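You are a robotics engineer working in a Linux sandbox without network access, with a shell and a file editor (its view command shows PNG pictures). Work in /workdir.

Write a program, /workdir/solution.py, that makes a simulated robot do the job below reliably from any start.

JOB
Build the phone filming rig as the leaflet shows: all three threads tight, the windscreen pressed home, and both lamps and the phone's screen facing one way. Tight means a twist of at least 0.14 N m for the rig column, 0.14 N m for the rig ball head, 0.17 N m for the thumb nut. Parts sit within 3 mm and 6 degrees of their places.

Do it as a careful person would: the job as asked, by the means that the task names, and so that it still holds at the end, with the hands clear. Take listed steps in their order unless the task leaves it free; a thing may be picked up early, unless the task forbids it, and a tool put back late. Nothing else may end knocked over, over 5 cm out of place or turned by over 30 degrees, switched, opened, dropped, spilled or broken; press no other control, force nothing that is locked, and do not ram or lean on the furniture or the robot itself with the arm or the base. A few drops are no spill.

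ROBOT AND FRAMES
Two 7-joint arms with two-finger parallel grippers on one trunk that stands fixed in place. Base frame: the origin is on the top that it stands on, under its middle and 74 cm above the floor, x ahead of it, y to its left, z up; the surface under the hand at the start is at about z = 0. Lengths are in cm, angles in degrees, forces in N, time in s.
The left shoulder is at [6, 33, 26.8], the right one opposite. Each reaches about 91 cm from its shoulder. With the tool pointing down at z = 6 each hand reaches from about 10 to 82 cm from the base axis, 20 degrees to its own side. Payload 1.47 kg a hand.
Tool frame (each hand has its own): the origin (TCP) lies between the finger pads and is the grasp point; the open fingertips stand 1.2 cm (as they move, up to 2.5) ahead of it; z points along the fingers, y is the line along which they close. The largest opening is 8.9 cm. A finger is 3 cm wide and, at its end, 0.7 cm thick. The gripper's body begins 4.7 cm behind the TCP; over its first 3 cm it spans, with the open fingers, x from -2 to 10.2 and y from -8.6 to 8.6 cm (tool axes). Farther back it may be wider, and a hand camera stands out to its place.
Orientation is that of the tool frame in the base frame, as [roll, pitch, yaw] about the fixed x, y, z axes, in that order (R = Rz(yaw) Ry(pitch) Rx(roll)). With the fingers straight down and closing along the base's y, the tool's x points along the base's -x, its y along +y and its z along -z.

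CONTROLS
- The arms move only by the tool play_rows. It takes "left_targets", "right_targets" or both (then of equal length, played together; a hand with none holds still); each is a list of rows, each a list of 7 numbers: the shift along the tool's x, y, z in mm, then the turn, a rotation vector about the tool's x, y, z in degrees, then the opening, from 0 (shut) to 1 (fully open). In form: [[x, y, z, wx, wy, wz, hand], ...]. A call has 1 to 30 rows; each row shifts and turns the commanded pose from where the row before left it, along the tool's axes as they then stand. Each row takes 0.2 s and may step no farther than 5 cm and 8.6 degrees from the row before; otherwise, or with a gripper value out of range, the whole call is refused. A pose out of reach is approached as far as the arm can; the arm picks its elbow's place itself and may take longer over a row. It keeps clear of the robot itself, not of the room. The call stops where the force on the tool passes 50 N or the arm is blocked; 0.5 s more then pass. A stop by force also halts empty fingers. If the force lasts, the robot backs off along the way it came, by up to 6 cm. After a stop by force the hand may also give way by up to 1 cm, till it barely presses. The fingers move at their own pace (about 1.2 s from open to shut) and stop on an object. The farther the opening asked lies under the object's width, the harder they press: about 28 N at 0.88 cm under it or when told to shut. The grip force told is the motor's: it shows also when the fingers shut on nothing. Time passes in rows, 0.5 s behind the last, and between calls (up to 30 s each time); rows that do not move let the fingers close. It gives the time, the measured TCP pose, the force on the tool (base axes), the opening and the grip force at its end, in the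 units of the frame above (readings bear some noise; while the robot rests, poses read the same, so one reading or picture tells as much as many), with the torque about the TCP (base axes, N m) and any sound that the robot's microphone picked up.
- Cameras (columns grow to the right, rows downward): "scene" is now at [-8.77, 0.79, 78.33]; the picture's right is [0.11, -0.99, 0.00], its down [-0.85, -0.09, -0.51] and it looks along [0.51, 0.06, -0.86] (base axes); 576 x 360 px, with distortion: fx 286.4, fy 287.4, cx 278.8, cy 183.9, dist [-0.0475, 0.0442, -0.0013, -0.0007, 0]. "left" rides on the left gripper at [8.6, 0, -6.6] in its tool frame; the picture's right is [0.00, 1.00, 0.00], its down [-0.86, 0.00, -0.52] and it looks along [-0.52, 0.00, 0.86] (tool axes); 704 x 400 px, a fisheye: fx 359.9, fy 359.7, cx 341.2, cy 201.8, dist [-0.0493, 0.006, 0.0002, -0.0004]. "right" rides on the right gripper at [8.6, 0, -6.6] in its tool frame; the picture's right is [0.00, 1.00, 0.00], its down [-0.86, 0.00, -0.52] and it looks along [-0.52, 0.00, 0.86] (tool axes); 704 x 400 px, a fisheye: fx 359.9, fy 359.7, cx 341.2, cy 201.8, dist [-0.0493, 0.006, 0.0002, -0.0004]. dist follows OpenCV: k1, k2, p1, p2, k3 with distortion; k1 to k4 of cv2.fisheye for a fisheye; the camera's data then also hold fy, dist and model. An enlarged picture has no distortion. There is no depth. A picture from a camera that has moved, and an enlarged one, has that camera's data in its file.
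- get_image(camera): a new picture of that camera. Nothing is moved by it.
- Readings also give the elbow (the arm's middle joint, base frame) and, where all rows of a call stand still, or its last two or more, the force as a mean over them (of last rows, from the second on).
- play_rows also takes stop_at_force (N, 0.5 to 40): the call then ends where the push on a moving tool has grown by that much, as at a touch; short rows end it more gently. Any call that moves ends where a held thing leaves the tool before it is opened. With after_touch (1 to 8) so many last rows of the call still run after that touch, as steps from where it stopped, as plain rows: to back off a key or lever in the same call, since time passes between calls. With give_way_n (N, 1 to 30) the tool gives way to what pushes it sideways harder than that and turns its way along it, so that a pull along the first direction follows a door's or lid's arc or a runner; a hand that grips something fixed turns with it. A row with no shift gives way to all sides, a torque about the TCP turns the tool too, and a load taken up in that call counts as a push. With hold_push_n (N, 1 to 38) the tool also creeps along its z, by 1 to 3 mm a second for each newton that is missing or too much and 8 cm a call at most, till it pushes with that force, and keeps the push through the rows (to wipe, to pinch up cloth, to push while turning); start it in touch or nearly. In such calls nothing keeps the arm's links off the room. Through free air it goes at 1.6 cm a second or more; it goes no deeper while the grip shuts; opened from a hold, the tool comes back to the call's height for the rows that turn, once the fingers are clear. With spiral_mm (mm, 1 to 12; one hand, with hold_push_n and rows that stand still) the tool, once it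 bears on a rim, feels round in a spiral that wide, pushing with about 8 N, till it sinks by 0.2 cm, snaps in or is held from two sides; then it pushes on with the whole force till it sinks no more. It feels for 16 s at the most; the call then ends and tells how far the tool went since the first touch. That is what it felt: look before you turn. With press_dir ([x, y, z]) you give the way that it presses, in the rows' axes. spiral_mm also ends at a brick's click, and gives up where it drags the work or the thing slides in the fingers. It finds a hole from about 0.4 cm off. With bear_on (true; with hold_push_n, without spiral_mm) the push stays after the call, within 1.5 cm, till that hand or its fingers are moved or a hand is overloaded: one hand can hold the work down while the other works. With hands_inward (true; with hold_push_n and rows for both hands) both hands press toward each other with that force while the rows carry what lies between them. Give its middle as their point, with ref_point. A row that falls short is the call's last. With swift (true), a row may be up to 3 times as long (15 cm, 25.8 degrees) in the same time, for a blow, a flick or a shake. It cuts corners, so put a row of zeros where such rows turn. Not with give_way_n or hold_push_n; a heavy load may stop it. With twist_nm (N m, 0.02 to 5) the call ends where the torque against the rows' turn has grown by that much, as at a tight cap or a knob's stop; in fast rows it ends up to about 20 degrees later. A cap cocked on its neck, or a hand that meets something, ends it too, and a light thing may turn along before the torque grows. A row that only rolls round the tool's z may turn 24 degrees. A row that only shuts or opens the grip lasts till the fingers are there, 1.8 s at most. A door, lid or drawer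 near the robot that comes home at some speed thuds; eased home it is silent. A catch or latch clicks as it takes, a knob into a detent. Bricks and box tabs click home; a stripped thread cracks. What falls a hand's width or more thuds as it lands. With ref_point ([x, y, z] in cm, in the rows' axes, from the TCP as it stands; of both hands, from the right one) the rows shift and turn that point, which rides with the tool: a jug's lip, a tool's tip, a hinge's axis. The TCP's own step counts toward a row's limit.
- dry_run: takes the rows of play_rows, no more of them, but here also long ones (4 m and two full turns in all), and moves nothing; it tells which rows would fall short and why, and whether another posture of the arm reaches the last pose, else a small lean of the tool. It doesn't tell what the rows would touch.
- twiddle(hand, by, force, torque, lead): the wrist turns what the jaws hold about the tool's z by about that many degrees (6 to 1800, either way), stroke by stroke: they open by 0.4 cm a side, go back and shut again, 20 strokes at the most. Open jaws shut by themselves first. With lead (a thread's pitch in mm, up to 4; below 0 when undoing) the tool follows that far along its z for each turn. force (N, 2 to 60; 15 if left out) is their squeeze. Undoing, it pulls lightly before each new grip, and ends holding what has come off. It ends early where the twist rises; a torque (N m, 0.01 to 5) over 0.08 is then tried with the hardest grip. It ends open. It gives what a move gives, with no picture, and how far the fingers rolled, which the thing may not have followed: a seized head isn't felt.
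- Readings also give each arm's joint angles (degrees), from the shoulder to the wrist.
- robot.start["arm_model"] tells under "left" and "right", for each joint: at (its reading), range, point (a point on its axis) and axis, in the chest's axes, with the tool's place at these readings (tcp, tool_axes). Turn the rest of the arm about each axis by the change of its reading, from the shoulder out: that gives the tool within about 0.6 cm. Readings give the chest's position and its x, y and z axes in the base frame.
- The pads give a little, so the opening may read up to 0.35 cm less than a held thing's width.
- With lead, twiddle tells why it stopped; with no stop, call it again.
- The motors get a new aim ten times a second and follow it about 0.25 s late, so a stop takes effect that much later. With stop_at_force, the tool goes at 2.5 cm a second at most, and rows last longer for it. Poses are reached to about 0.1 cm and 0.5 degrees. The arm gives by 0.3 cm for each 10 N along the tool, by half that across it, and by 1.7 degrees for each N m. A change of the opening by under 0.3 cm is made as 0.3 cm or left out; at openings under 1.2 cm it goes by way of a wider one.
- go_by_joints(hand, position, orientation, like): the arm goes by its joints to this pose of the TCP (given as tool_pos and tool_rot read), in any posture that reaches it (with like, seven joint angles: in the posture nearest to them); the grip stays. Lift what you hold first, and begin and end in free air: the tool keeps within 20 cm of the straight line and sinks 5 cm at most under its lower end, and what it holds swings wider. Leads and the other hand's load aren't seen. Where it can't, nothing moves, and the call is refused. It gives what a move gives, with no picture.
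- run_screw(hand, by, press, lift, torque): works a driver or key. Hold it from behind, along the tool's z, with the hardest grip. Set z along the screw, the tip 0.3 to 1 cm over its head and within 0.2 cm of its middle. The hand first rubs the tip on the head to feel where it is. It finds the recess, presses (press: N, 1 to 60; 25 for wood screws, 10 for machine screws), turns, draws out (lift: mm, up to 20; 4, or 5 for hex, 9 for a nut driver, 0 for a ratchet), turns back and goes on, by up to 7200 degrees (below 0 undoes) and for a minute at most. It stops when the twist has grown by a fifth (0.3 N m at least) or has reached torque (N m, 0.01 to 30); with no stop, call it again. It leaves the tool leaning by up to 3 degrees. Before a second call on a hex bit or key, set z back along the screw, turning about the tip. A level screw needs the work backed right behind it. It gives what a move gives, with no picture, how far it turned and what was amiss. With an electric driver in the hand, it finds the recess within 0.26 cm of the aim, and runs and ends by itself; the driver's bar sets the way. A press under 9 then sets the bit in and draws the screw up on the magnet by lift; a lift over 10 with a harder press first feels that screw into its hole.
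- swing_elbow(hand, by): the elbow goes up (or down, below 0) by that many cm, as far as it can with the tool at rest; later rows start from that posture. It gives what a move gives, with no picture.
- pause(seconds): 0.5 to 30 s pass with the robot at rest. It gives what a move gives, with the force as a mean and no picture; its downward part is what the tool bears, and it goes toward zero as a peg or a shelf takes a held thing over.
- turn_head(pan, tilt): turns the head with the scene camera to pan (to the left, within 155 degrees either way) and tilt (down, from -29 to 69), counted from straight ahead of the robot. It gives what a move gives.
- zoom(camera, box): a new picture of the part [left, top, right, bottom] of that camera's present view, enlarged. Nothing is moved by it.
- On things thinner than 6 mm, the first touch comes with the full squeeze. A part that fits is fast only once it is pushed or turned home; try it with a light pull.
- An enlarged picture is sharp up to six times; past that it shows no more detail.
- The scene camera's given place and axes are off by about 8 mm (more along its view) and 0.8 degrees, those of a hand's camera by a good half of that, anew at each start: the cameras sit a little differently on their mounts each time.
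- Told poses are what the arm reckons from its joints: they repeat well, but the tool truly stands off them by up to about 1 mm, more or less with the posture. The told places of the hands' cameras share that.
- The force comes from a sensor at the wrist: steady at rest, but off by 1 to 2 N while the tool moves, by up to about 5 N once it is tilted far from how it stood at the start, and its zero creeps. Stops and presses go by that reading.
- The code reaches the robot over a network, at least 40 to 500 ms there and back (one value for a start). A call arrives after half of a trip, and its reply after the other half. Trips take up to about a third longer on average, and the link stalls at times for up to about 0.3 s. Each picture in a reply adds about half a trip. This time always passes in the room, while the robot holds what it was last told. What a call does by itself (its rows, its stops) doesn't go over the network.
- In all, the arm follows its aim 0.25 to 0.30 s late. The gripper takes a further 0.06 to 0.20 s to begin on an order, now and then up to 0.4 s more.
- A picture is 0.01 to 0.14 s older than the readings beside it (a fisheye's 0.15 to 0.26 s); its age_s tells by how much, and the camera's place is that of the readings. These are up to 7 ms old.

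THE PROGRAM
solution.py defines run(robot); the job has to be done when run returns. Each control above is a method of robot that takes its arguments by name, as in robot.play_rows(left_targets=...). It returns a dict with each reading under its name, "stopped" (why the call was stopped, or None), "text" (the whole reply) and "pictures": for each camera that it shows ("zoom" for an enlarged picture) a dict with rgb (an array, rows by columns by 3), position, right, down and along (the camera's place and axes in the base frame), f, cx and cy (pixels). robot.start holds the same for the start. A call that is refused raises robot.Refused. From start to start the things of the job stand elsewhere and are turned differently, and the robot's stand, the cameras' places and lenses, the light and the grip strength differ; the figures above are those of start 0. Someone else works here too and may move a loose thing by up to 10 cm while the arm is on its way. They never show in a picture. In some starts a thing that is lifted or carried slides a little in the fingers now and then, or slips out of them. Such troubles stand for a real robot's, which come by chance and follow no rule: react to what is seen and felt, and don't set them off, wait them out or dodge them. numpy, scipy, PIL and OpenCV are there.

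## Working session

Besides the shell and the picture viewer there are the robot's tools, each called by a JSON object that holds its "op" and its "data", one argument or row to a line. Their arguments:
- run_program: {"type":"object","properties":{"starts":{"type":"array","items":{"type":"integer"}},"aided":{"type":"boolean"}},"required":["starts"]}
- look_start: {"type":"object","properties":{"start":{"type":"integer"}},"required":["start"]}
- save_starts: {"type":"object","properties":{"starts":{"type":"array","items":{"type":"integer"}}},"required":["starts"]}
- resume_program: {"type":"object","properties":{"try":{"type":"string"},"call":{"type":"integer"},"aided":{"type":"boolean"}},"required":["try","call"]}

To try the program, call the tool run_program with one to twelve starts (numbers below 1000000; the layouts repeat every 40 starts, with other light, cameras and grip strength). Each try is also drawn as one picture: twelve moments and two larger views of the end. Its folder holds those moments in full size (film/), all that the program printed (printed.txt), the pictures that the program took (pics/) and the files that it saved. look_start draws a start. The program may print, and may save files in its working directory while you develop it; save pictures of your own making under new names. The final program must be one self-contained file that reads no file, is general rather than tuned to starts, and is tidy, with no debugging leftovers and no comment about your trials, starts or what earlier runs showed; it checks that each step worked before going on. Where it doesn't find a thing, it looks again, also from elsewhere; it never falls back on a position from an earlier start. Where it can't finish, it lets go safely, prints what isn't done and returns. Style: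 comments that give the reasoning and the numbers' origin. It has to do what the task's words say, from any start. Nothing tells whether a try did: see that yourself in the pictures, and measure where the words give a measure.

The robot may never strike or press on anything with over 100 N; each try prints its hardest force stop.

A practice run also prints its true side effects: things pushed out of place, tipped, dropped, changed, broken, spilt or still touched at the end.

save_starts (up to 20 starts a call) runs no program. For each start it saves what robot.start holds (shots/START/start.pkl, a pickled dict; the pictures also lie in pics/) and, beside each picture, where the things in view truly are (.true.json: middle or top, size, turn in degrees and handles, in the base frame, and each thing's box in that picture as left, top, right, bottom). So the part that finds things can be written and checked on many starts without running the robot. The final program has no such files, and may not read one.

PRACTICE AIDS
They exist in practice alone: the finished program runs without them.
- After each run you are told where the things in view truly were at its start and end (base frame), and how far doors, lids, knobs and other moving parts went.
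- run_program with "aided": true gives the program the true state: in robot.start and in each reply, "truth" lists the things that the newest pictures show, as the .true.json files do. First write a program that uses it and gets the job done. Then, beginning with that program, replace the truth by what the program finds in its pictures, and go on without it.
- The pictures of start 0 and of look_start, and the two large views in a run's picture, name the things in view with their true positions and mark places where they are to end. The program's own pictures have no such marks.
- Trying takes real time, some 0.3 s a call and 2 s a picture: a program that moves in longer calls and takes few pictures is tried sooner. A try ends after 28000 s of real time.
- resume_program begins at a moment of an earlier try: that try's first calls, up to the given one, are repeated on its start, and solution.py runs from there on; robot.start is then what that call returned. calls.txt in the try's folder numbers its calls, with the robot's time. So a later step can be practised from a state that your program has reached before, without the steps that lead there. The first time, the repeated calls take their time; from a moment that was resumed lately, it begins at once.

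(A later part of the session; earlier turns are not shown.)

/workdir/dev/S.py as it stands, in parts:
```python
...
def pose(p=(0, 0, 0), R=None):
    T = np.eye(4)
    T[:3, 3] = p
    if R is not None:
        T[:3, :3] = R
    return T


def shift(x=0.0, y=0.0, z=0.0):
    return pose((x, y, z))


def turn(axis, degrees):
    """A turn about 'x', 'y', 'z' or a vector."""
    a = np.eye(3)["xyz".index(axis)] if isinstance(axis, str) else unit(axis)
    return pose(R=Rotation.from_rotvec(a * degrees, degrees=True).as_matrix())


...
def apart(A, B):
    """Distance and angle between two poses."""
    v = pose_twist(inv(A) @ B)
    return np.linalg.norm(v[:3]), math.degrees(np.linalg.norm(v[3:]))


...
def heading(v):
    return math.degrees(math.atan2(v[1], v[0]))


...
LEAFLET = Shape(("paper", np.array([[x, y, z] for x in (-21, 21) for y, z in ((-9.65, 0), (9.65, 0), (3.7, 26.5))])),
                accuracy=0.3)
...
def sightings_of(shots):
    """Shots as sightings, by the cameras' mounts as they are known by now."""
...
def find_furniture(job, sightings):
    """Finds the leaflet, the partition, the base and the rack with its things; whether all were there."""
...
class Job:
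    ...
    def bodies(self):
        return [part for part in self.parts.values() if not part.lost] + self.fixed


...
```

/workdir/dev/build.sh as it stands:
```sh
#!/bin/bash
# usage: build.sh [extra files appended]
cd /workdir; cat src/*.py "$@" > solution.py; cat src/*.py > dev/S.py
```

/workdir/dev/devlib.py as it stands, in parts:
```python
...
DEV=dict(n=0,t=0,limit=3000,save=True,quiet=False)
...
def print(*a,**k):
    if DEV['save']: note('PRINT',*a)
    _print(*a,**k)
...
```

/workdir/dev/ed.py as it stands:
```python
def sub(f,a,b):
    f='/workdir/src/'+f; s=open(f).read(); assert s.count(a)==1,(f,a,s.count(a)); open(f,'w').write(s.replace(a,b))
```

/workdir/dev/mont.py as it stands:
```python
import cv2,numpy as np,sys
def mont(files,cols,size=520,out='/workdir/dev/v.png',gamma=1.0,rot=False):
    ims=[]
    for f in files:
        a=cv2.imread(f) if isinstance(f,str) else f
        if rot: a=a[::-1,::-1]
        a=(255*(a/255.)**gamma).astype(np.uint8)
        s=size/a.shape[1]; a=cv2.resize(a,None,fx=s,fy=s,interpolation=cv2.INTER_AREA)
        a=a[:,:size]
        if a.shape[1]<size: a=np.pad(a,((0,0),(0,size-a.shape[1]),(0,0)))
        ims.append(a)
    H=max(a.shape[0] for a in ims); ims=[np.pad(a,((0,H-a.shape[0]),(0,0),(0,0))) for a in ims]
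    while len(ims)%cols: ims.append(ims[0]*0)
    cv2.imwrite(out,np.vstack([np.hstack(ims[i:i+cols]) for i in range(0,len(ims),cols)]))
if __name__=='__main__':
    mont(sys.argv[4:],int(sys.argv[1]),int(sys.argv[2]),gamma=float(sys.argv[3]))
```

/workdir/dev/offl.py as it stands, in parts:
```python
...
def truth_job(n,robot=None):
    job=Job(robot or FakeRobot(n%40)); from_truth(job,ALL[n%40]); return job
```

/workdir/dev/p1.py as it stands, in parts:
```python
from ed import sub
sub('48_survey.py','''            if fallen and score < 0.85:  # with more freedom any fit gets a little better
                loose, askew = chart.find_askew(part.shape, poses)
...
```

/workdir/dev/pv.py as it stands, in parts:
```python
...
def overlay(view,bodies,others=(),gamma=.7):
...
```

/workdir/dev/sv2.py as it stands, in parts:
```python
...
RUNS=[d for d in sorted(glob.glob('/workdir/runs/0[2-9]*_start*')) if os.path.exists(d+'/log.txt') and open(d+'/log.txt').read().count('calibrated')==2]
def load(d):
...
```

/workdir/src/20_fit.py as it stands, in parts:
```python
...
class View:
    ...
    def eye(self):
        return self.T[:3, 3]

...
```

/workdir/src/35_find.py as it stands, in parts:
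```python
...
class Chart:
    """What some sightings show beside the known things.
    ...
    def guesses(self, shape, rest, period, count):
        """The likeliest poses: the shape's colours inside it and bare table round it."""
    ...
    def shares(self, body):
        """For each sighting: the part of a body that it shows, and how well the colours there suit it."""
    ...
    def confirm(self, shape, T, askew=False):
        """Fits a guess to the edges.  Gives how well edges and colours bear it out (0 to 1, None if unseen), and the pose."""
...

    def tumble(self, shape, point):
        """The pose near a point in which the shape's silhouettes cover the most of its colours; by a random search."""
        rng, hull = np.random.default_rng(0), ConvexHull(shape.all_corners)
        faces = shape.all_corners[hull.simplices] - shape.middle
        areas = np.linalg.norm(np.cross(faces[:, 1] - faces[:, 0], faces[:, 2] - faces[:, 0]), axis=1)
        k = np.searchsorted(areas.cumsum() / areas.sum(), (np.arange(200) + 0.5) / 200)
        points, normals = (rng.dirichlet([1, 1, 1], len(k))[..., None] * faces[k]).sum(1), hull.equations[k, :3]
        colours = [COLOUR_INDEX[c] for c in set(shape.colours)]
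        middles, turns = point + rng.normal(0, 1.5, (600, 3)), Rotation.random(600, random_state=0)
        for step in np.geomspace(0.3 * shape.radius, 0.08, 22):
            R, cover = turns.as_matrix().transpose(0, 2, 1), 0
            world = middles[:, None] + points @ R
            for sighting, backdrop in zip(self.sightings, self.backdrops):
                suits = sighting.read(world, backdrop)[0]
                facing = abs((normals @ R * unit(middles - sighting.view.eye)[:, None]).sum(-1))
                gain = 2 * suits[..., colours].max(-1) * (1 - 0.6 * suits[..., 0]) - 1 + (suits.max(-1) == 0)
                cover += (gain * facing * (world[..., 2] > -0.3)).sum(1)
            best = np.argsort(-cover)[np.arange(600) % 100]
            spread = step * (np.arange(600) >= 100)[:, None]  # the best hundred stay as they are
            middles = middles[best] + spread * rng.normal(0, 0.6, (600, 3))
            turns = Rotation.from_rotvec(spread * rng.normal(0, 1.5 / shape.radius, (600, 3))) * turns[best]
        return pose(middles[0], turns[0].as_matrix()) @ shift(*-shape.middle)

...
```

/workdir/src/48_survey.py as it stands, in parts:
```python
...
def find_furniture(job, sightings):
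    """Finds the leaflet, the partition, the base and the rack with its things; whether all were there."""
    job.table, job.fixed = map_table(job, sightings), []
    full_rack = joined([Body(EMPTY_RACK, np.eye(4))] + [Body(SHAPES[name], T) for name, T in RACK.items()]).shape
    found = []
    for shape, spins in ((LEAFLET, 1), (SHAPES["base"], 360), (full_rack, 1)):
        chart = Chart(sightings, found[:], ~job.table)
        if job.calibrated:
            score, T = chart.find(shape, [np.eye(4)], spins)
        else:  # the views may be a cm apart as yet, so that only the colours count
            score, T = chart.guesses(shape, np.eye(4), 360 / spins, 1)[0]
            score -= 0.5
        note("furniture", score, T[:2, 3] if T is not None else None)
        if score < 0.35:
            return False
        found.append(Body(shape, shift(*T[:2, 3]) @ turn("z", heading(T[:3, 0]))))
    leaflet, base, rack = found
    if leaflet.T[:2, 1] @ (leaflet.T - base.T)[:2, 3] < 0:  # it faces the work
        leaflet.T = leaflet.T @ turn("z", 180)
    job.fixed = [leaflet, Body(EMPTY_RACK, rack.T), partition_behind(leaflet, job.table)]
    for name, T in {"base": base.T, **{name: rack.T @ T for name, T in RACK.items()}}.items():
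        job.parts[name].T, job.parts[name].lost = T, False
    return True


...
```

```bash
cd /workdir && cat src/65_mount.py src/70_job.py; cat dev/devlib.py
```

```text
# ---------------------------------------------------------------- fitting parts to the rig

GIVE = np.array([0.015, 0.015, 0.04])  # cm for each newton: the arm's give, and along the tool the pads' too
# Where to try next when a part bears on a rim.  The chamfers catch it from about 1 mm off.
PECKS = [shift(), *[shift(*turn("z", a)[:2, 0] * r) for r, first in ((0.13, 90), (0.26, 45)) for a in first + np.array([0, 180, 90, 270])]]
# Pitch in mm, and the twist in N m that the job asks for.
THREADS = {"column": (1.5, 0.14), "ball head": (1.5, 0.14), "nut": (1.25, 0.17)}
EXTRA_TWIST = 0.06  # the wrist's reading is good to about 0.02 N m


def height_over(hand, goal):
    return (hand.T @ hand.hold)[2, 3] - goal[2, 3]


def touch_down(hand, goal, entry):
    """Lowers the held part, giving way to the side; gives the height over the goal at which it came to bear."""
    free = hand.rest()

    def sink(to, step):
        drop = height_over(hand, goal) - to
        return drop <= 0 or hand.slide(shift(z=-drop) @ hand.T, step, stop_at_force=3)

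    for _ in range(6):
        # The arm stops a quarter of a second late, so it creeps wherever a touch is likely.
        if sink(entry + 0.3, 0.2) and sink(entry - 0.5, 0.04) and sink(0.4, 0.12) and sink(-0.6, 0.04):
            break
        note("stop", height_over(hand, goal), hand.force - free)
        if height_over(hand, goal) < 0.45:
            break
        hand.go(shift(z=-0.12) @ hand.T)
        push = hand.rest() - free
        note("bears", height_over(hand, goal), push, hand.reading("wrist_torque"))
        if np.hypot(*push[:2]) > 0.7:
            hand.go(shift(*(push[:2] * GIVE[:2] + unit(push[:2]) * 0.02), 0.05) @ hand.T)
        elif push[2] > 2:
            break
    return height_over(hand, goal)


def pass_back_wall(hand, goal):
    """The cradle's back wall stands 8 mm higher than its sides.

    So the phone comes down in front of it, leans on it, and is guided by it into the slot.
    """
    for y, z in ((-0.25, 5.2), (-0.25, 4.4), (0.2, 4.4), (0.2, 3.4), (0, 3.4)):
        if not hand.slide(goal @ shift(0, y, z) @ inv(hand.hold), 0.07, stop_at_force=3):
            return


def lower_in(job, hand, goal, entry, deep_enough=None):
    """Sinks the held part into its seat.  Where it bears too high, it is lifted and tried a little to the side.

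    Heights are known to about 0.3 cm, and a part that is most of the way down a long slot slides home by itself.
    """
    deep_enough = deep_enough or max(0.4, entry / 5)
    for peck in PECKS:
        hand.go(shift(z=entry + 0.5) @ goal @ peck @ inv(hand.hold))
        if hand.held.kind == "phone" and goal[2, 3] > 10:  # on the rig, and not back in the rack
            pass_back_wall(hand, goal @ peck)
        height = touch_down(hand, goal, entry)
        note("down", hand.held.name, height)
        if -0.45 < height < deep_enough:
            return
        hand.go(shift(z=entry + 1 - height) @ hand.T, 0.5)
        check_hold(job, hand)
    raise Trouble(f"the {hand.held.name} doesn't go into its seat", goal[:3, 3])


def set_in(job, step, hand, goal):
    """For the bar, the feet on their pegs, the filters and the phone: all rest in place by their weight."""
    part = hand.held
    if part.kind == "filter" and hand.grip.by_edges:
        lower_in(job, hand, goal, step.entry, LAST_SLIDE + 0.4)
        hand.go(shift(z=0.15) @ hand.T)
    else:
        lower_in(job, hand, goal, step.entry)
    open_hand(hand)
    part.T = goal
    draw_back(hand, part)


def press_on(job, step, hand, goal):
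    """Slips the windscreen over the microphone and presses it home with the shut fingers, till it snaps."""
    part = hand.held
    job.snapped = False
    lower_in(job, hand, goal, step.entry, step.entry - 1)
    hand.slide(goal @ inv(hand.hold), 0.1, stop_at_force=8)
    note("pushed", height_over(hand, goal), hand.force, job.snapped)
    open_hand(hand)
    draw_back(hand, part)
    hand.set_width(0)
    tip = goal @ shift(z=part.shape.all_corners[:, 2].max() + fingertip(0))
    home = pose(tip[:3, 3], hand.T[:3, :3])
    hand.go(shift(z=part.T[2, 3] - goal[2, 3] + 0.8) @ home, 0.5)
    if hand.slide(shift(z=-0.7) @ home, 0.1, stop_at_force=3):
        raise Trouble("the windscreen isn't on the microphone", goal[:3, 3])
    for force in (10, 17, 24, 31, 38):  # such a fit takes up to 35 N
        hand.play(np.zeros((12, 6)), hold_push_n=force)
        note("pressed", force, hand.T[2, 3] - home[2, 3], hand.force, job.snapped)
        if job.snapped:
            break
    hand.go(shift(z=4) @ home, 0.5)
    part.T = goal
    hand.set_width(hand.grip.open)


# -- threads

def wind_back(hand, to):
    """Rolls the tool till the wrist's last joint stands `to` degrees clockwise of its middle."""
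    by = to - hand.arm.roll_sense * math.degrees(hand.q[6])
    n = int(abs(by) / 20) + 1
    hand.play([[0, 0, 0, 0, 0, by / n]] * n)


def turn_held(hand, degrees, **options):
    """Turns the held part clockwise about its own axis."""
    n = math.ceil(degrees / 7)
    axis = upright(hand.T @ hand.hold)
    row = pose_twist(inv(hand.T) @ axis @ turn("z", -degrees / n) @ inv(axis) @ hand.T) * ROW_UNITS
    hand.play([row] * n, **options)


def start_thread(job, hand, goal, entry):
    """Gives the held part most of a turn under a light push, and tries with a pull whether it has caught."""
    for peck in PECKS[:5]:
        wind_back(hand, -170)
        spin = turn("z", heading((inv(goal) @ hand.T @ hand.hold)[:3, 0]))
        tool = goal @ peck @ spin @ inv(hand.hold)
        hand.go(shift(z=entry + 0.4) @ tool, 0.5)
        free = hand.rest()
        if hand.slide(shift(z=entry - 0.7) @ tool, 0.04, stop_at_force=3):
            break
        note("touch", height_over(hand, goal), hand.force - free)
        for _ in range(4):
            turn_held(hand, 80, hold_push_n=4)
            note("turn", height_over(hand, goal), hand.force - free, hand.reading("wrist_torque"), np.degrees(hand.q[6]))
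        for _ in range(4):  # till the tool bears nothing, so that the part's axis is the thread's
            push = hand.rest() - free
            note("ease", push)
            if np.linalg.norm(push) < 1:
                break
            hand.go(shift(*push * GIVE) @ hand.T)
        hand.go(shift(z=0.3) @ hand.T, 0.1)
        pull = (free - hand.rest())[2]
        note("pull", pull)
        if pull > 2:
            hand.go(shift(z=-0.3) @ hand.T, 0.1)
            return
        hand.go(shift(z=1) @ hand.T, 0.5)
        check_hold(job, hand)
    raise Trouble(f"the {hand.held.name}'s thread doesn't catch", goal[:3, 3])


def tighten(hand, twist):
    """Turns in small steps with the hardest grip till the wrist feels this twist; gives the most that it felt.

    The jaws slip over the nut's lobes, so they may have to turn by a whole lobe, 45 degrees, to bite.
    """
    def felt():
        hand.rest()
        return hand.reading("wrist_torque")[2]

    hand.set_width(hand.grip.width + 1)
    wind_back(hand, min(hand.arm.roll_sense * math.degrees(hand.q[6]) - 20, 90))
    zero, twists = (felt() + felt()) / 2, []
    hand.set_width(0)
    for _ in range(20):
        hand.play([[0, 0, 0, 0, 0, 3]])
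        twists.append(felt() - zero)
        if min(twists[-2:]) > twist - 0.02 and twists[-1] >= twist:
            break
    note("twists", np.array(twists), hand.width, hand.reading("grip_force"), hand.force)
    return max(twists)


def screw_on(job, step, hand, goal):
    part = hand.held
    pitch, asked = THREADS[part.name]
    start_thread(job, hand, goal, step.entry)
    part.on, axis = job.parts[step.on], hand.T @ hand.hold
    open_hand(hand)
    hand.go(shift(*axis[:3, 3]) @ shift(z=hand.grip.T[2, 3]) @ turn("z", heading(hand.T[:3, 0])) @ DOWN, 0.3)
    wind_back(hand, -90)
    part.T = goal
    for _ in range(4):  # four to five turns bring it home, and a call makes about three
        reply = hand.command("twiddle", hand=hand.side, by=1800, force=15, lead=pitch, torque=asked + 0.04)
        hand.opening = hand.width / FULL_WIDTH
        note("twiddle", reply["text"].split("\n")[-3:], hand.T[2, 3] - goal[2, 3] - hand.grip.T[2, 3])
        if reply["stopped"]:
            break
    twist = 0
    for _ in range(3):
        if twist < asked + EXTRA_TWIST / 2:
            twist = tighten(hand, asked + EXTRA_TWIST)
    open_hand(hand)
    draw_back(hand, part)
    if twist < asked:
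        raise Trouble(f"the {part.name} doesn't get tight")


def find_bar_again(job, hand):
    """The bar turns along clockwise as the nut gets tight."""
    bar = job.parts["bar"]
    views, before = [hand.look(corners(job.parts["nut"]), 6)], bar.T
    for yaw in range(-8, -180, -14):
        bar.T = before @ turn("z", yaw)
        with contextlib.suppress(Trouble):
            locate(job, [bar], views, (0.1, 0.1, 0.1, 6), 0.7)
            return
    bar.T = before


# ---------------------------------------------------------------- the job

# A step is given up after so many attempts, or when one and the same thing has gone wrong so often.
ATTEMPTS, SAME_TROUBLE = 14, 4


class Job:
    """The robot and all that is known of the table."""

    def __init__(self, robot):
        self.robot, self.readings = robot, robot.start
        self.parts = {name: Part(name) for name in ["base"] + [step.part for step in STEPS]}
        self.fixed = []  # the leaflet, the rack and the partition
        self.table = None  # which points of the grid are on the table
        self.floor = 0  # the height under which things may stand that are not known yet
        self.calibrated = False
        self.bar_yaw = 0
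        self.snapped = False  # whether the microphone has heard a snap
        self.move = None  # the move that is under way
        self.done = []
        self.hands = [Hand(self, side) for side in ("left", "right")]

    def call(self, name, **arguments):
        reply = getattr(self.robot, name)(**arguments)
        if "left_tool_pos" in reply:
            self.readings = reply
        self.snapped |= any(line.startswith("heard") and "snap" in line for line in reply["text"].splitlines())
        return reply

    def other(self, hand):
        return self.hands[hand is self.hands[0]]

    def bodies(self):
        return [part for part in self.parts.values() if not part.lost] + self.fixed


def prepare(job, step):
    """Stands parts on free spots till nothing keeps the step's part from being fitted."""
    for _ in range(4):
        job.move = plan_preparation(job, step)
        if not job.move:
            return
        note("SHIFT", job.move.part.name, job.move.hand.side, job.move.cost, job.move.goal[:2, 3])
        if job.move.grip.width:
            take(job, job.move)
            put_down(job, job.move.hand, job.move.goal, job.move.q[1])
        else:
            drag(job, job.move)


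def fit_part(job, step):
    part = job.parts[step.part]
    if part.lost:
        raise Trouble(f"the {part.name} can't be found", job.parts["base"].middle())
    # The bar will overhang some of the table, so what is in its way is moved before it goes on.
    for later in STEPS[len(job.done) + 1:] if part.kind == "bar" else []:
        prepare(job, later)
    prepare(job, step)
    job.move = plan_step(job, step) or (part.name not in THREADS and plan_step(job, step, upright_tool=False))
    if not job.move:
        raise Trouble(f"no hand can bring the {part.name} to its place", part.middle())
    hand = job.move.hand
    note("FIT", part.name, hand.side, job.move.cost, job.move.grip.width, np.degrees(job.move.q).round())
    take(job, job.move)
    goal = line_up(job, step, job.move)
    fasten = screw_on if part.name in THREADS else press_on if part.kind == "windscreen" else set_in
    fasten(job, step, hand, goal)
    part.T = place_of(job, step)
    if part.kind == "nut":
        find_bar_again(job, hand)
    check_rest(job, hand, part)
    part.on = job.parts[step.on]


def put_back(job, hand):
    part = hand.held
    if part.name in RACK and lean(hand.origin) < 10:
        depth = EMPTY_RACK.all_corners[:, 2].max() - hand.origin[2, 3]
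        hand.travel(shift(z=depth + 2) @ hand.origin @ inv(hand.hold))
        check_hold(job, hand)
        lower_in(job, hand, hand.origin, depth)
        open_hand(hand)
        part.T = hand.origin
        draw_back(hand, part)
    else:
        put_down(job, hand, hand.origin, job.move.q[0])


def free_hand(job, hand, first_try):
    """Puts back what the hand holds, and gets the fingers clear."""
    if hand.held:
        part = hand.held
        if not hand.slide(shift(z=3) @ hand.T, 0.4, stop_at_force=8):  # it is caught, so it won't fall
            open_hand(hand)
            draw_back(hand, part)
        elif first_try:
            put_back(job, hand)
        else:
            set_aside(job, hand)
            look_again(job, part.middle())
    elif not hand.parked and hand.gap_at(hand.room(), hand.q) < 2:
        hand.set_width(hand.width + 1)
        hand.slide(hand.T @ shift(z=-7), 0.7, stop_at_force=10)


def recover(job, trouble):
    """Frees the hands and looks at what has changed."""
    if job.move:
        job.move.part.failed.append(job.move)
    for attempt in range(3):
        try:
            for hand in job.hands:
                free_hand(job, hand, attempt == 0)
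            if trouble.where is not None:
                look_again(job, trouble.where)
            return
        except Trouble as more:
            print(f"While recovering: {more}.")
            trouble.where = trouble.where if more.where is None else more.where


def carry_out(job, step):
    """Does one step, in several attempts if need be; whether it is done."""
    troubles = collections.Counter()
    while troubles.total() < ATTEMPTS and max(troubles.values(), default=0) < SAME_TROUBLE:
        try:
            fit_part(job, step)
            return True
        except Trouble as trouble:
            print(f"Fitting the {step.part}: {trouble}.")
            troubles[str(trouble)] += 1
            recover(job, trouble)
            # A thread that has caught can't be taken off again by a mere lift.
            if job.parts[step.part].fitted or any(hand.held for hand in job.hands):
                break
    return False


def let_go_safely(job):
    """Sets down whatever is still held, and draws the arms in."""
    for hand in job.hands:
        with contextlib.suppress(Trouble):
            if hand.held:
                set_aside(job, hand)
            hand.park()


def build(job):
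    for step in STEPS[len(job.done):]:
        checkpoint(job, step.part)
        if not carry_out(job, step):
            return
        job.done.append(step.part)


def run(robot):
    job = Job(robot)
    try:
        survey(job)
        choose_bar_yaw(job)
        build(job)
    except Exception as error:  # whatever it is, the hands still have to be freed
        print(f"Stopped: {error}.")
        note(__import__("traceback").format_exc())
    let_go_safely(job)
    left = [step.part for step in STEPS[len(job.done):]]
    print("Not done: " + ", ".join(left) + "." if left else "The rig is built.")

import pickle,base64,zlib,time
np.set_printoptions(suppress=True,linewidth=250)
DEV=dict(n=0,t=0,limit=3000,save=True,quiet=False)
LOG=[]
def note(*a):
    o=[]
    for x in a:
        if isinstance(x,Fit): o.append('q%.2f n%d '%(x.quality,x.count)+(str(np.concatenate([x.moved[:3],np.degrees(x.moved[3:])]).round(2)) if hasattr(x,'moved') else ''))
        elif isinstance(x,np.ndarray): o.append(str(x.round(2)))
        elif isinstance(x,float): o.append('%.2f'%x)
        else: o.append(str(x))
    line='[%d %.0f] '%(DEV['n'],DEV['t'])+' '.join(' '.join(o).split())
    if DEV['save']: open('log.txt','a').write(line+'\n')
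    elif not DEV['quiet']: print(line)
    LOG.append(line)
_print=print
def print(*a,**k):
    if DEV['save']: note('PRINT',*a)
    _print(*a,**k)
_call=Job.call
def dev_call(s,name,**kw):
    Q0=[np.degrees(h.q).round(1).tolist() for h in s.hands]
    try: r=_call(s,name,**kw)
    except s.robot.Refused as e:
        note('REFUSED',name,e,*([kw['hand'],np.degrees(s.hands[kw['hand']=='right'].q),np.array(kw['like']),np.array(kw['position'])] if name=='go_by_joints' else []))
        if name=='go_by_joints' and DEV['save']: open('legs.txt','a').write(repr((0,kw['hand'],[np.degrees(h.q).round(1).tolist() for h in s.hands],kw['like']))+'\n')
        raise
    if name=='go_by_joints' and DEV['save']: open('legs.txt','a').write(repr((1,kw['hand'],Q0,kw['like'],r[kw['hand']+'_joint angles']))+'\n')
    DEV['n']+=1
    if DEV['n']>DEV['limit']: raise SystemExit('dev call limit')
    DEV['t']=r.get('t',DEV['t'])
    if r.get('stopped') and 'changed by as much' not in r['stopped']: note('stopped:',r['stopped'])
    for l in r['text'].splitlines():
        if l.startswith('heard'): note(l)
    if DEV['save'] and 'zoom' in r.get('pictures',{}):
        pic=r['pictures']['zoom']; h=s.hands[kw['camera']=='right']
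        pickle.dump(dict(pic={k:v for k,v in pic.items() if k!='rgb'},jpg=cv2.imencode('.jpg',pic['rgb'][...,::-1],[1,96])[1],T=h.T,width=h.width,side=h.side,mount=h.mount,q=[g.q for g in s.hands],
            parts={n:p.T for n,p in s.parts.items() if not p.lost},held=h.held and h.held.name),open('p%04d.pkl'%DEV['n'],'wb'))
    return r
Job.call=dev_call
def checkpoint(job,name):
    if not DEV['save']: return
    d=dict(n=DEV['n'],start={k:v for k,v in job.robot.start.items() if k in('arm_model','chest position','chest axes')},lens={h.side:{k:(v if k!='rgb' else v.shape) for k,v in h.lens.items()} for h in job.hands},
        readings={k:v for k,v in job.readings.items() if k not in('pictures','truth','text','arm_model')},
        parts={n:(p.T,p.on and p.on.name,p.lost) for n,p in job.parts.items()},fixed=[b.T for b in job.fixed],job={k:getattr(job,k) for k in('table','floor','calibrated','bar_yaw','done')},
        hands=[{k:getattr(h,k) for k in('T','bias','mount','opening','table_colour')} for h in job.hands])
    pickle.dump(d,open('ck_%s.pkl'%name.replace(' ',''),'wb')); note('checkpoint',name)
def restore(robot,blob):
    d=pickle.loads(zlib.decompress(base64.b64decode(blob)))
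    class Rb:
        def __getattr__(s,k): return getattr(robot,k)
    rb=Rb(); rb.start={**d['readings'],**d['start'],'pictures':{s:{**l,'rgb':np.zeros(l['rgb'],np.uint8)} for s,l in d['lens'].items()}}
    job=Job(rb); DEV['n']=d['n']; job.__dict__.update(d['job'])
    for n,(T,on,lost) in d['parts'].items(): p=job.parts[n]; p.T,p.on,p.lost=T,on and job.parts[on],lost
    job.fixed=[Body(s,T) for s,T in zip((LEAFLET,EMPTY_RACK,PARTITION),d['fixed'])]
    for h,s in zip(job.hands,d['hands']):
        h.__dict__.update(s)
        if h.table_colour[0]>20: h.table_colour=colour_measures(h.table_colour)
    return job
View.rgb=property(lambda s:s.smooth)
```

```bash
cd /workdir && cat dev/sv2.py; nproc; free -m; export OMP_NUM_THREADS=1 OPENBLAS_NUM_THREADS=1; dev/build.sh dev/devlib.py; time FULL=1 python3 dev/sv2.py 303
```

```text
"""sv2.py a b | name : survey regression on the p-files of whole runs"""
import offl,resource
from pv import *
from sv import errs
RUNS=[d for d in sorted(glob.glob('/workdir/runs/0[2-9]*_start*')) if os.path.exists(d+'/log.txt') and open(d+'/log.txt').read().count('calibrated')==2]
def load(d):
    n=int(d.split('start')[1]); job=Job(FakeRobot(n%40)); L=open(d+'/log.txt').read().splitlines()
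    n1=int([l for l in L if 'furniture' in l][0][1:].split()[0]); n2=int([l for l in L if 'calibrated' in l][1][1:].split()[0])
    ns=[int(f[-8:-4]) for f in sorted(glob.glob(d+'/p[0-9]*.pkl'))]; shots=[]; mounts={}
    for k in ns:
        if k<=n1:
            v=loadp(d,k); shots.append((job.hands[v.side=='right'],v,np.concatenate([POST]+[b for g,q in zip(job.hands,v.q) for b in (g.arm.foot,g.arm.balls(q)[:10])])))
    for l in L:
        if 'calibrated' in l:
            x=[float(w) for w in l.replace('[',' ').replace(']',' ').split()[5:11]]; mounts[l.split()[3]]=twist_pose(np.r_[x[:3],np.radians(x[3:])])
    return n,job,shots,[mounts['left'],mounts['right']]
def chart(job):
    im=np.zeros(job.table.shape+(3,),np.uint8); im[job.table]=110
    for b in job.bodies():
        c=((b.cloud()[:,:2]-GRID[0,0])/CELL).round().astype(int); c=c[((c>=0)&(c<im.shape[:2])).all(1)]; im[tuple(c.T)]=(0,200,255)
    return np.ascontiguousarray(im[::-1,::-1])
if __name__=='__main__':
    ims=[]; full='FULL' in os.environ
    for d in (RUNS[int(sys.argv[1])::int(sys.argv[2])] if len(sys.argv)>2 else [r for r in RUNS if sys.argv[1] in r]):
        n,job,shots,mounts=load(d); tr=truth_job(n); t=time.time(); DEV['quiet']=True; LOG.clear()
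        ok=find_furniture(job,sightings_of(shots)); e0=['%.1f/%d'%apart(a.T,b.T) for a,b in zip(job.fixed,tr.fixed)]
        for h,m in zip(job.hands,mounts): h.mount=m
        job.calibrated=True; S=sightings_of(shots); ok2=find_furniture(job,S); ok3=full and search(job,S,.6)
        print(n,ok,*e0,ok2,ok3,'%.0fs'%(time.time()-t),' '.join([w for w in l.split()[3:] if w[0].isdigit() and '.' in w][0] for l in LOG if len(l.split())>3),'|',errs(job,tr) if full else ' '.join('%.1f/%d'%apart(a.T,b.T) for a,b in zip(job.fixed,tr.fixed)),resource.getrusage(0).ru_maxrss//1000,'MB',flush=True)
        ims.append(chart(job))
    mont(ims,4,320,out='/workdir/dev/v%s.png'%(sys.argv[1] if len(sys.argv)>2 else ''))
2
               total        used        free      shared  buff/cache   available
Mem:            3984         321        3600          13         295        3663
Swap:              0           0           0
303 True 4.2/7 0.0/2 8.1/7 True False 15s 0.80 1.04 0.74 0.57 0.99 0.68 0.81 0.86 0.95 0.98 0.83 0.51 0.75 0.91 0.81 | bas 0.2/0 col 0.2/0 bal 0.2/1 bar 0.2/0 nut 0.2/0 lam 0.2/1 cra 0.1/0 microphone LOST lam 0.2/0 win 0.2/0 whi 0.1/0 pho 0.1/0 ora 0.1/0 2.7/7 0.1/0 8.5/7 293 MB
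real	0m16.078s
user	0m15.731s
sys	0m0.255s
```

```bash
cd /workdir && ls runs | tail -20; ls runs/032_start303 | head -30; cat runs/032_start303/log.txt | head -30; cat dev/pv.py
```

```text
028_start242
028_start255
028_start257
028_start268
028_start271
029_start271
030_start255
031_start257
032_start283
032_start288
032_start293
032_start294
032_start298
032_start299
032_start300
032_start303
032_start305
032_start306
032_start307
032_start309
calls.txt
film
film.png
legs.txt
log.txt
p0008.pkl
p0011.pkl
p0015.pkl
p0018.pkl
p0024.pkl
p0027.pkl
p0031.pkl
p0034.pkl
p0040.pkl
p0043.pkl
p0046.pkl
p0049.pkl
p0052.pkl
p0055.pkl
p0058.pkl
p0061.pkl
p0067.pkl
p0070.pkl
p0073.pkl
p0076.pkl
p0079.pkl
p0082.pkl
p0085.pkl
p0088.pkl
p0094.pkl
[34 49] furniture 0.61 [75.5 13.5]
[34 49] furniture 1.03 [ 37.5 -14. ]
[34 49] furniture 0.56 [ 41.5 -49.5]
[61 96] calibrated left 8 [-0.05 -0.17 -0.09] [-0.01 -0.17 -0.11] [ 37.48 -14.41] 0.86
[88 140] calibrated right 8 [-0.04 0.24 -0.63] [ 0.08 -0.16 -0.18] [ 37.58 -14.39] 1.19
[88 140] furniture 0.24 [71.77 2.23]
[124 208] furniture 0.23 [76.93 18.02]
[124 208] PRINT Stopped: the leaflet, the base or the rack can't be found.
[124 208] Traceback (most recent call last): File "solution.py", line 2406, in run survey(job) ~~~~~~^^^^^ File "solution.py", line 1574, in survey raise Trouble("the leaflet, the base or the rack can't be found") <run_path>.Trouble: the leaflet, the base or the rack can't be found
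[126 238] PRINT Not done: column, ball head, bar, nut, lamp 1, cradle, microphone, lamp 2, windscreen, white filter, phone, orange filter.
"""pv.py run cols size n n n ... : saved pictures with the parts as believed just before"""
from offl import *
from mont import mont
def mkpart(n,T):
    p=Part(n); p.T=T; p.lost=False; return p
def loadp(run,n):
    d=glob.glob(f'/workdir/runs/*{run}*')[0] if '/' not in run else run
    r=pickle.load(open(f'{d}/p{int(n):04d}.pkl','rb')); pic={**r['pic'],'rgb':cv2.imdecode(r['jpg'],1)[...,::-1]}
    v=View(pic,r['mount']); v.tool=v.told@inv(CAMERA); v.gripper=gripper_body(v.tool,r['width']); v.parts={n:mkpart(n,T) for n,T in r['parts'].items()}; v.side=r['side']; v.q=r['q']; v.held=r['held']; v.width=r['width']; return v
def overlay(view,bodies,others=(),gamma=.7):
    im=(255*(view.rgb[...,::-1]/255)**gamma).astype(np.uint8).copy()
    for b in bodies:
        if not view.inside(view.project(b.middle()),-300): continue
        e=Edges(view,b,[o for o in list(bodies)+list(others) if o is not b],0.15)
        pl,st=e.nearest(np.zeros(len(e.uv)),2*e.tolerance)
        for u,p,s,su in zip(e.uv,pl,st,e.sure):
            ok=abs(p)<1.5*e.tolerance and s>.2
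            cv2.circle(im,tuple((u*16).astype(int)),22,((0,255,0) if su else (255,255,0)) if ok else (0,0,255),-1,cv2.LINE_AA,4)
    return im
if __name__=='__main__':
    ims=[]
    for n in sys.argv[4:]:
        v=loadp(sys.argv[1],n); im=overlay(v,list(v.parts.values())); cv2.putText(im,n,(10,40),0,1.3,(255,0,0),3); ims.append(im)
    mont(ims,int(sys.argv[2]),int(sys.argv[3]))
```

View /workdir/dev/v.png

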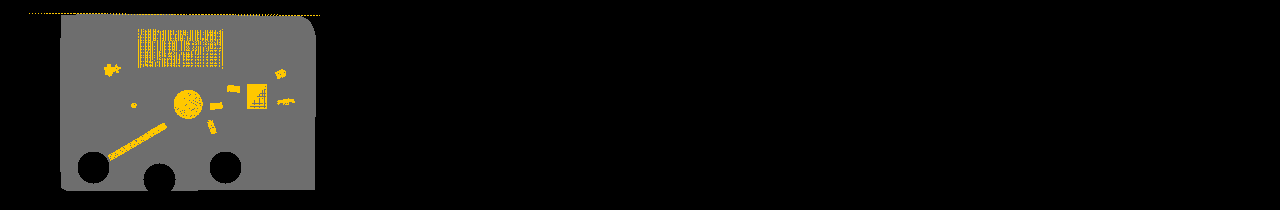

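```bash
cd /workdir/dev && export OMP_NUM_THREADS=1 OPENBLAS_NUM_THREADS=1 && cat > t39.py <<'E'
from sv2 import *
d=[r for r in RUNS if sys.argv[1] in r][0]
n,job,shots,mounts=load(d); tr=truth_job(n); DEV['quiet']=True
for h,m in zip(job.hands,mounts): h.mount=m
job.calibrated=True; S=sightings_of(shots); find_furniture(job,S)
print(job.fixed[0].T.round(2), tr.fixed[0].T.round(2), tr.fixed[2].T.round(2))
ch=Chart(S,[],~job.table)
for s,T in ch.guesses(LEAFLET,np.eye(4),360,5):
    sc,T2=ch.confirm(LEAFLET,T); print(round(s,2),T[:2,3],heading(T[:3,0]),sc,T2[:2,3].round(1),round(heading(T2[:3,0]),1))
print('true',ch.confirm(LEAFLET,tr.fixed[0].T)[0], list(ch.shares(tr.fixed[0])))
mic=tr.parts['microphone']; print(mic.T.round(2))
ch=Chart(S,[b for b in tr.bodies() if b is not mic]); print(ch.confirm(mic.shape,mic.T)[0],list(ch.shares(mic)))
mont([overlay(s.view,[job.fixed[0],mic]) for s in S],4,480)
E
python3 t39.py 303
```

```text
[[ -0.01   1.     0.    65.36]
 [ -1.    -0.01   0.   -10.46]
 [  0.     0.     1.     0.  ]
 [  0.     0.     0.     1.  ]] [[ -0.14   0.99   0.    62.7 ]
 [ -0.99  -0.14   0.   -10.1 ]
 [  0.     0.     1.     0.  ]
 [  0.     0.     0.     1.  ]] [[ -0.14   0.99   0.    74.58]
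 [ -0.99  -0.14   0.   -11.77]
 [  0.     0.     1.     0.  ]
 [  0.     0.     0.     1.  ]]
1.32 [ 59. -10.] -90.33137167588298 0.2858899360565143 [60.8 -9.9] -89.8
1.29 [ 59.5 -12.5] -78.60664870526915 0.27091802637763784 [ 61.1 -11.7] -77.2
1.27 [ 60.5 -14.5] -61.019564249348505 0.18052588225162433 [ 61.  -14.3] -62.3
1.27 [ 63.  -14.5] -66.88192573465538 0.20542530009659196 [ 62.4 -15.2] -66.3
1.26 [ 65. -10.] 87.93542227960339 0.5171364411339668 [ 65.4 -10.2] 89.6
true 0.6610094204057758 [(np.float64(0.0), 0.0), (np.float64(0.11960132890365449), np.float64(0.9132897622055477)), (np.float64(0.7807308970099668), np.float64(0.798080937722896)), (np.float64(0.5415282392026578), np.float64(0.8128714073746484)), (np.float64(0.009966777408637873), np.float64(0.9699346621831259)), (np.float64(0.5681063122923588), np.float64(0.8633413639420655)), (np.float64(0.9634551495016611), np.float64(0.8365922951364314)), (np.float64(0.6943521594684385), np.float64(0.8227976386270455))]
[[ -0.95  -0.31   0.    40.2 ]
 [  0.31  -0.95   0.   -42.5 ]
 [  0.     0.     1.    -0.  ]
 [  0.     0.     0.     1.  ]]
0.4995179631012957 [(np.float64(0.0), 0.0), (np.float64(0.0), 0.0), (np.float64(0.47988505747126436), np.float64(0.5113104970060348)), (np.float64(0.0), 0.0), (np.float64(0.0), 0.0), (np.float64(0.7557471264367817), np.float64(0.8787362753600181)), (np.float64(0.0), 0.0), (np.float64(0.3448275862068966), np.float64(0.6231675832244111))]
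```

View /workdir/dev/v.png

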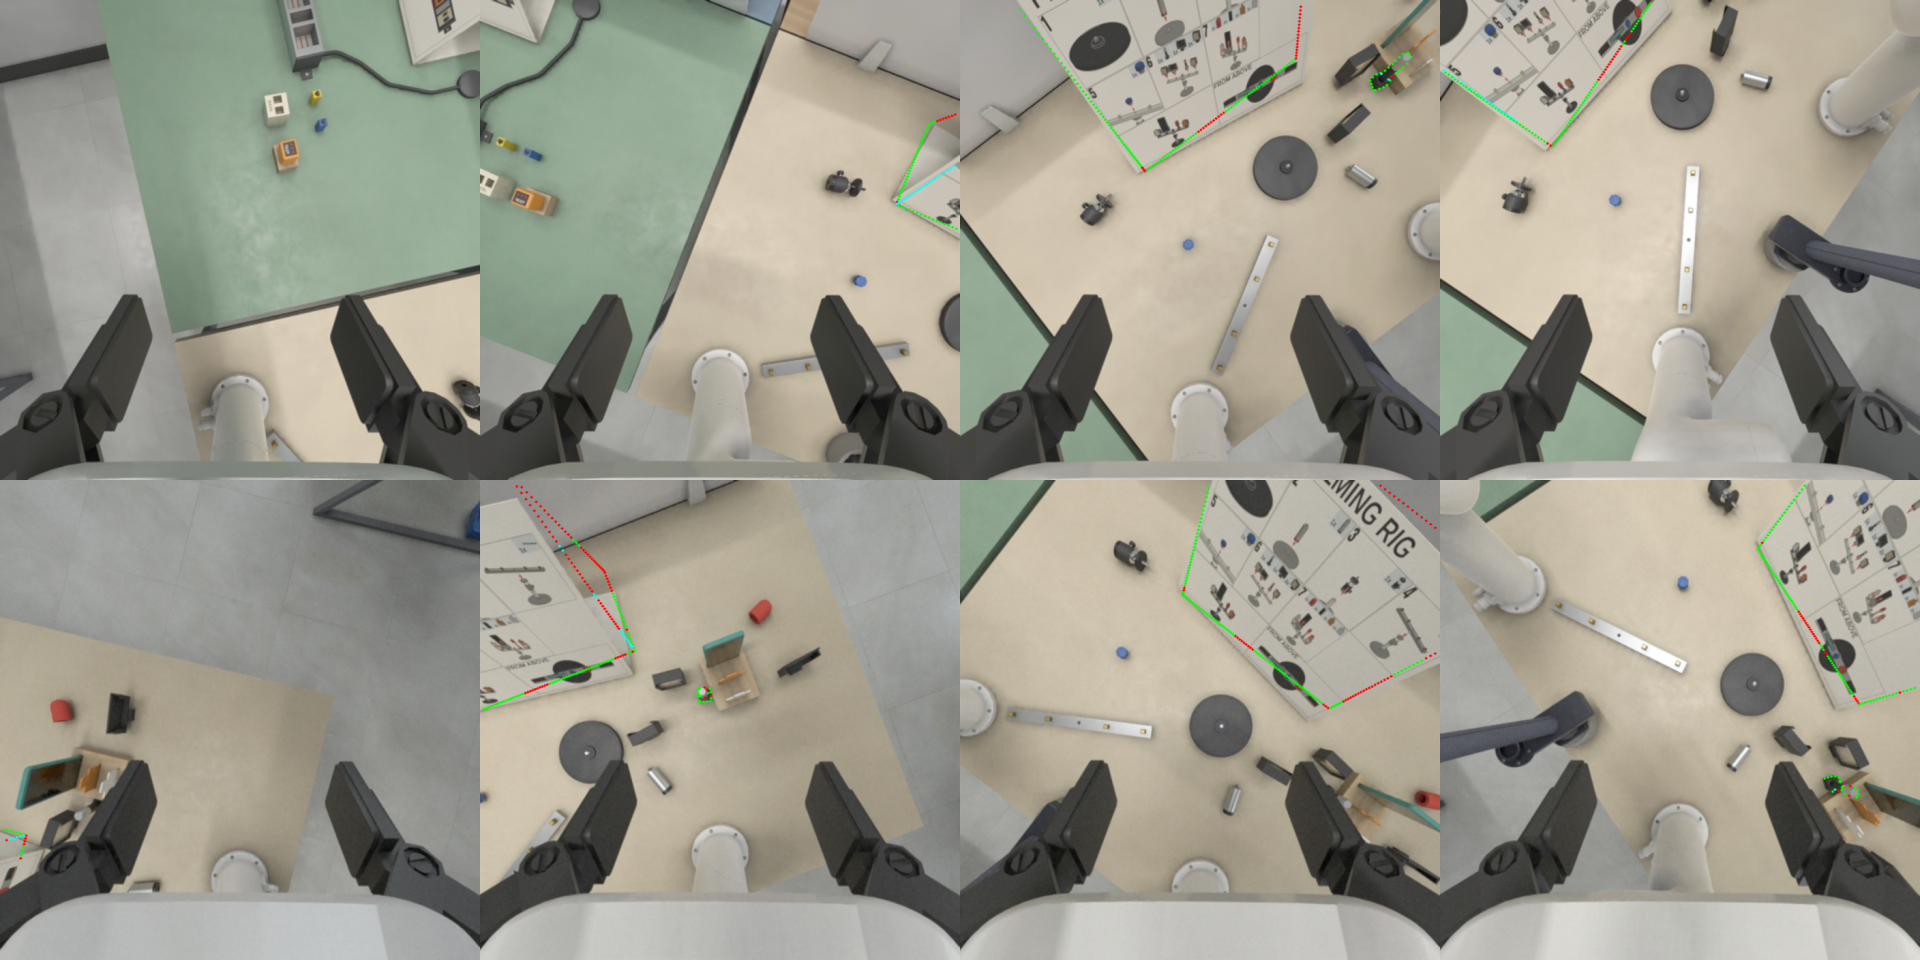

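```bash
cd /workdir/dev && export OMP_NUM_THREADS=1 OPENBLAS_NUM_THREADS=1 && cat ed.py && python3 - <<'E'
from ed import sub
sub('35_find.py','''    def tumble(self, shape, point):''','''    def climb(self, shape, T):
        """For a thing so big and plain that its colours leave it some cm in doubt: the best fit near a pose."""
        steps = [shift(x, y) @ turn("z", yaw) for x, y, yaw in itertools.product((0, -2.5, 2.5), (0, -2.5, 2.5), (0, -6, 6))]
        for _ in range(3):
            score, best = max((self.confirm(shape, T @ step) for step in steps), key=lambda found: found[0] or 0)
            T, moved = shift(*best[:2, 3]) @ turn("z", heading(best[:3, 0])), apart(T, best)
            if moved < (1, 2):
                break
        return T

    def tumble(self, shape, point):''')
sub('48_survey.py','''        leaflet.T = leaflet.T @ turn("z", 180)
''','''        leaflet.T = leaflet.T @ turn("z", 180)
    if job.calibrated:
        leaflet.T = Chart(sightings, [base, rack]).climb(LEAFLET, leaflet.T)
''')
E
cd .. && dev/build.sh dev/devlib.py && cd dev && (python3 sv2.py 0 2 > fa.txt & python3 sv2.py 1 2 > fb.txt; wait; cat fa.txt fb.txt)
```

```text
def sub(f,a,b):
    f='/workdir/src/'+f; s=open(f).read(); assert s.count(a)==1,(f,a,s.count(a)); open(f,'w').write(s.replace(a,b))
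120 True 3.5/8 0.5/2 7.8/0 True False 10s 0.77 1.03 0.69 0.76 0.96 0.75 | 0.6/0 0.2/0 8.3/0 296 MB
131 True 2.9/7 0.0/2 6.3/3 True False 10s 0.80 1.04 0.74 0.62 0.96 0.64 | 0.4/0 0.1/0 5.8/4 398 MB
44 True 3.0/7 0.7/2 6.5/1 True False 9s 0.83 1.04 0.70 0.74 0.98 0.78 | 0.3/0 0.0/0 6.4/1 400 MB
57 True 2.4/4 1.0/2 3.6/2 True False 9s 0.82 0.97 0.78 0.70 0.98 0.80 | 0.2/0 0.1/0 4.9/1 403 MB
202 True 3.7/6 0.0/2 5.3/1 True False 9s 0.77 1.00 0.66 0.76 0.98 0.75 | 0.6/1 0.1/0 5.7/1 410 MB
209 True 2.0/7 0.0/2 7.6/1 True False 10s 0.84 1.00 0.90 0.72 0.99 0.76 | 0.4/0 0.0/0 7.5/1 413 MB
215 True 3.8/7 1.1/2 1.6/5 True False 9s 0.85 0.93 0.84 0.80 0.98 0.77 | 0.5/0 0.2/0 1.7/2 419 MB
240 True 2.1/5 0.0/2 8.9/0 True False 13s 0.78 1.01 0.65 0.75 0.98 0.60 | 0.7/3 0.1/0 8.3/0 421 MB
255 True 2.7/7 0.0/2 0.4/0 True False 8s 0.88 1.03 0.90 0.81 0.97 0.80 | 0.4/0 0.1/0 0.4/0 428 MB
268 True 3.4/11 1.0/2 8.6/2 True False 10s 0.78 0.94 0.66 0.80 0.98 0.78 | 0.6/2 0.1/0 8.9/2 428 MB
283 True 1.9/5 0.7/2 7.8/0 True False 9s 0.83 1.02 0.72 0.72 0.96 0.79 | 0.4/0 0.1/0 6.3/0 431 MB
293 True 2.4/0 0.5/2 8.8/6 True False 13s 0.79 1.03 0.77 0.81 0.97 0.78 | 1.5/0 0.2/0 8.6/6 438 MB
298 True 2.2/0 0.5/2 12.0/8 True False 11s 0.80 0.92 0.76 0.74 0.93 0.72 | 0.2/1 0.2/0 11.1/8 438 MB
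300 True 1.2/0 0.0/2 12.3/4 True False 10s 0.79 1.01 0.78 0.81 0.98 0.78 | 0.6/0 0.2/0 12.8/4 445 MB
305 True 1.7/3 0.7/2 11.5/5 True False 10s 0.83 1.03 0.76 0.83 0.98 0.78 | 0.5/0 0.2/0 10.8/4 448 MB
307 True 2.5/10 1.0/2 8.1/2 True False 9s 0.81 1.01 0.72 0.80 0.99 0.75 | 0.4/0 0.2/0 7.0/1 455 MB
126 True 3.5/11 0.7/2 7.9/0 True False 9s 0.76 1.02 0.77 0.74 0.98 0.71 | 0.5/0 0.3/0 7.3/0 296 MB
137 True 2.0/4 0.0/2 6.2/0 True False 9s 0.91 1.06 0.82 0.72 0.98 0.76 | 0.2/0 0.1/0 6.1/0 399 MB
55 True 2.7/7 0.0/2 3.4/0 True False 9s 0.86 1.02 0.74 0.81 0.98 0.81 | 0.5/0 0.3/0 3.8/0 402 MB
62 True 3.2/11 0.7/2 8.4/3 True False 9s 0.83 1.02 0.75 0.69 0.98 0.69 | 0.4/0 0.2/0 9.1/3 405 MB
205 True 4.0/16 0.5/2 7.4/3 True False 9s 0.80 0.94 0.77 0.76 0.92 0.71 | 0.5/0 0.2/0 7.9/3 411 MB
212 True 3.4/10 0.5/2 9.9/9 True False 10s 0.86 1.02 0.74 0.75 0.95 0.76 | 0.3/0 0.1/0 9.6/9 415 MB
216 True 1.8/8 0.5/2 2.2/0 True False 9s 0.83 1.04 0.84 0.81 0.99 0.72 | 0.4/0 0.1/0 1.5/0 421 MB
242 True 2.8/6 1.0/2 4.9/1 True False 10s 0.85 1.00 0.73 0.76 0.96 0.71 | 1.0/0 0.2/0 5.4/1 421 MB
257 True 1.9/7 0.0/2 4.6/4 True False 9s 0.82 1.04 0.68 0.66 0.98 0.74 | 0.1/1 0.0/0 6.7/0 424 MB
271 True 0.7/1 0.0/2 3.3/0 True False 10s 0.85 1.00 0.73 0.78 0.96 0.72 | 0.4/0 0.0/0 3.5/0 431 MB
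288 True 5.2/18 1.1/5 5.3/1 True False 9s 0.80 0.95 0.63 0.75 0.94 0.76 | 0.3/0 0.1/0 3.0/2 434 MB
294 True 1.2/1 1.1/2 5.9/13 True False 10s 0.90 0.92 0.69 0.67 0.92 0.75 | 0.5/1 0.1/0 6.2/12 437 MB
299 True 2.1/4 0.0/2 5.5/1 True False 10s 0.85 1.04 0.80 0.80 0.95 0.71 | 0.2/0 0.1/0 4.8/0 443 MB
303 True 4.2/7 0.0/2 8.1/7 True False 13s 0.80 1.04 0.74 0.57 0.99 0.68 | 0.8/2 0.1/0 8.5/7 443 MB
306 True 2.9/9 0.7/5 6.9/3 True False 10s 0.82 0.97 0.51 0.73 0.97 0.73 | 0.2/0 0.0/0 7.1/2 450 MB
309 True 3.0/7 0.5/2 13.6/2 True False 10s 0.83 0.92 0.79 0.74 0.95 0.70 | 0.3/0 0.0/0 13.3/1 453 MB
```

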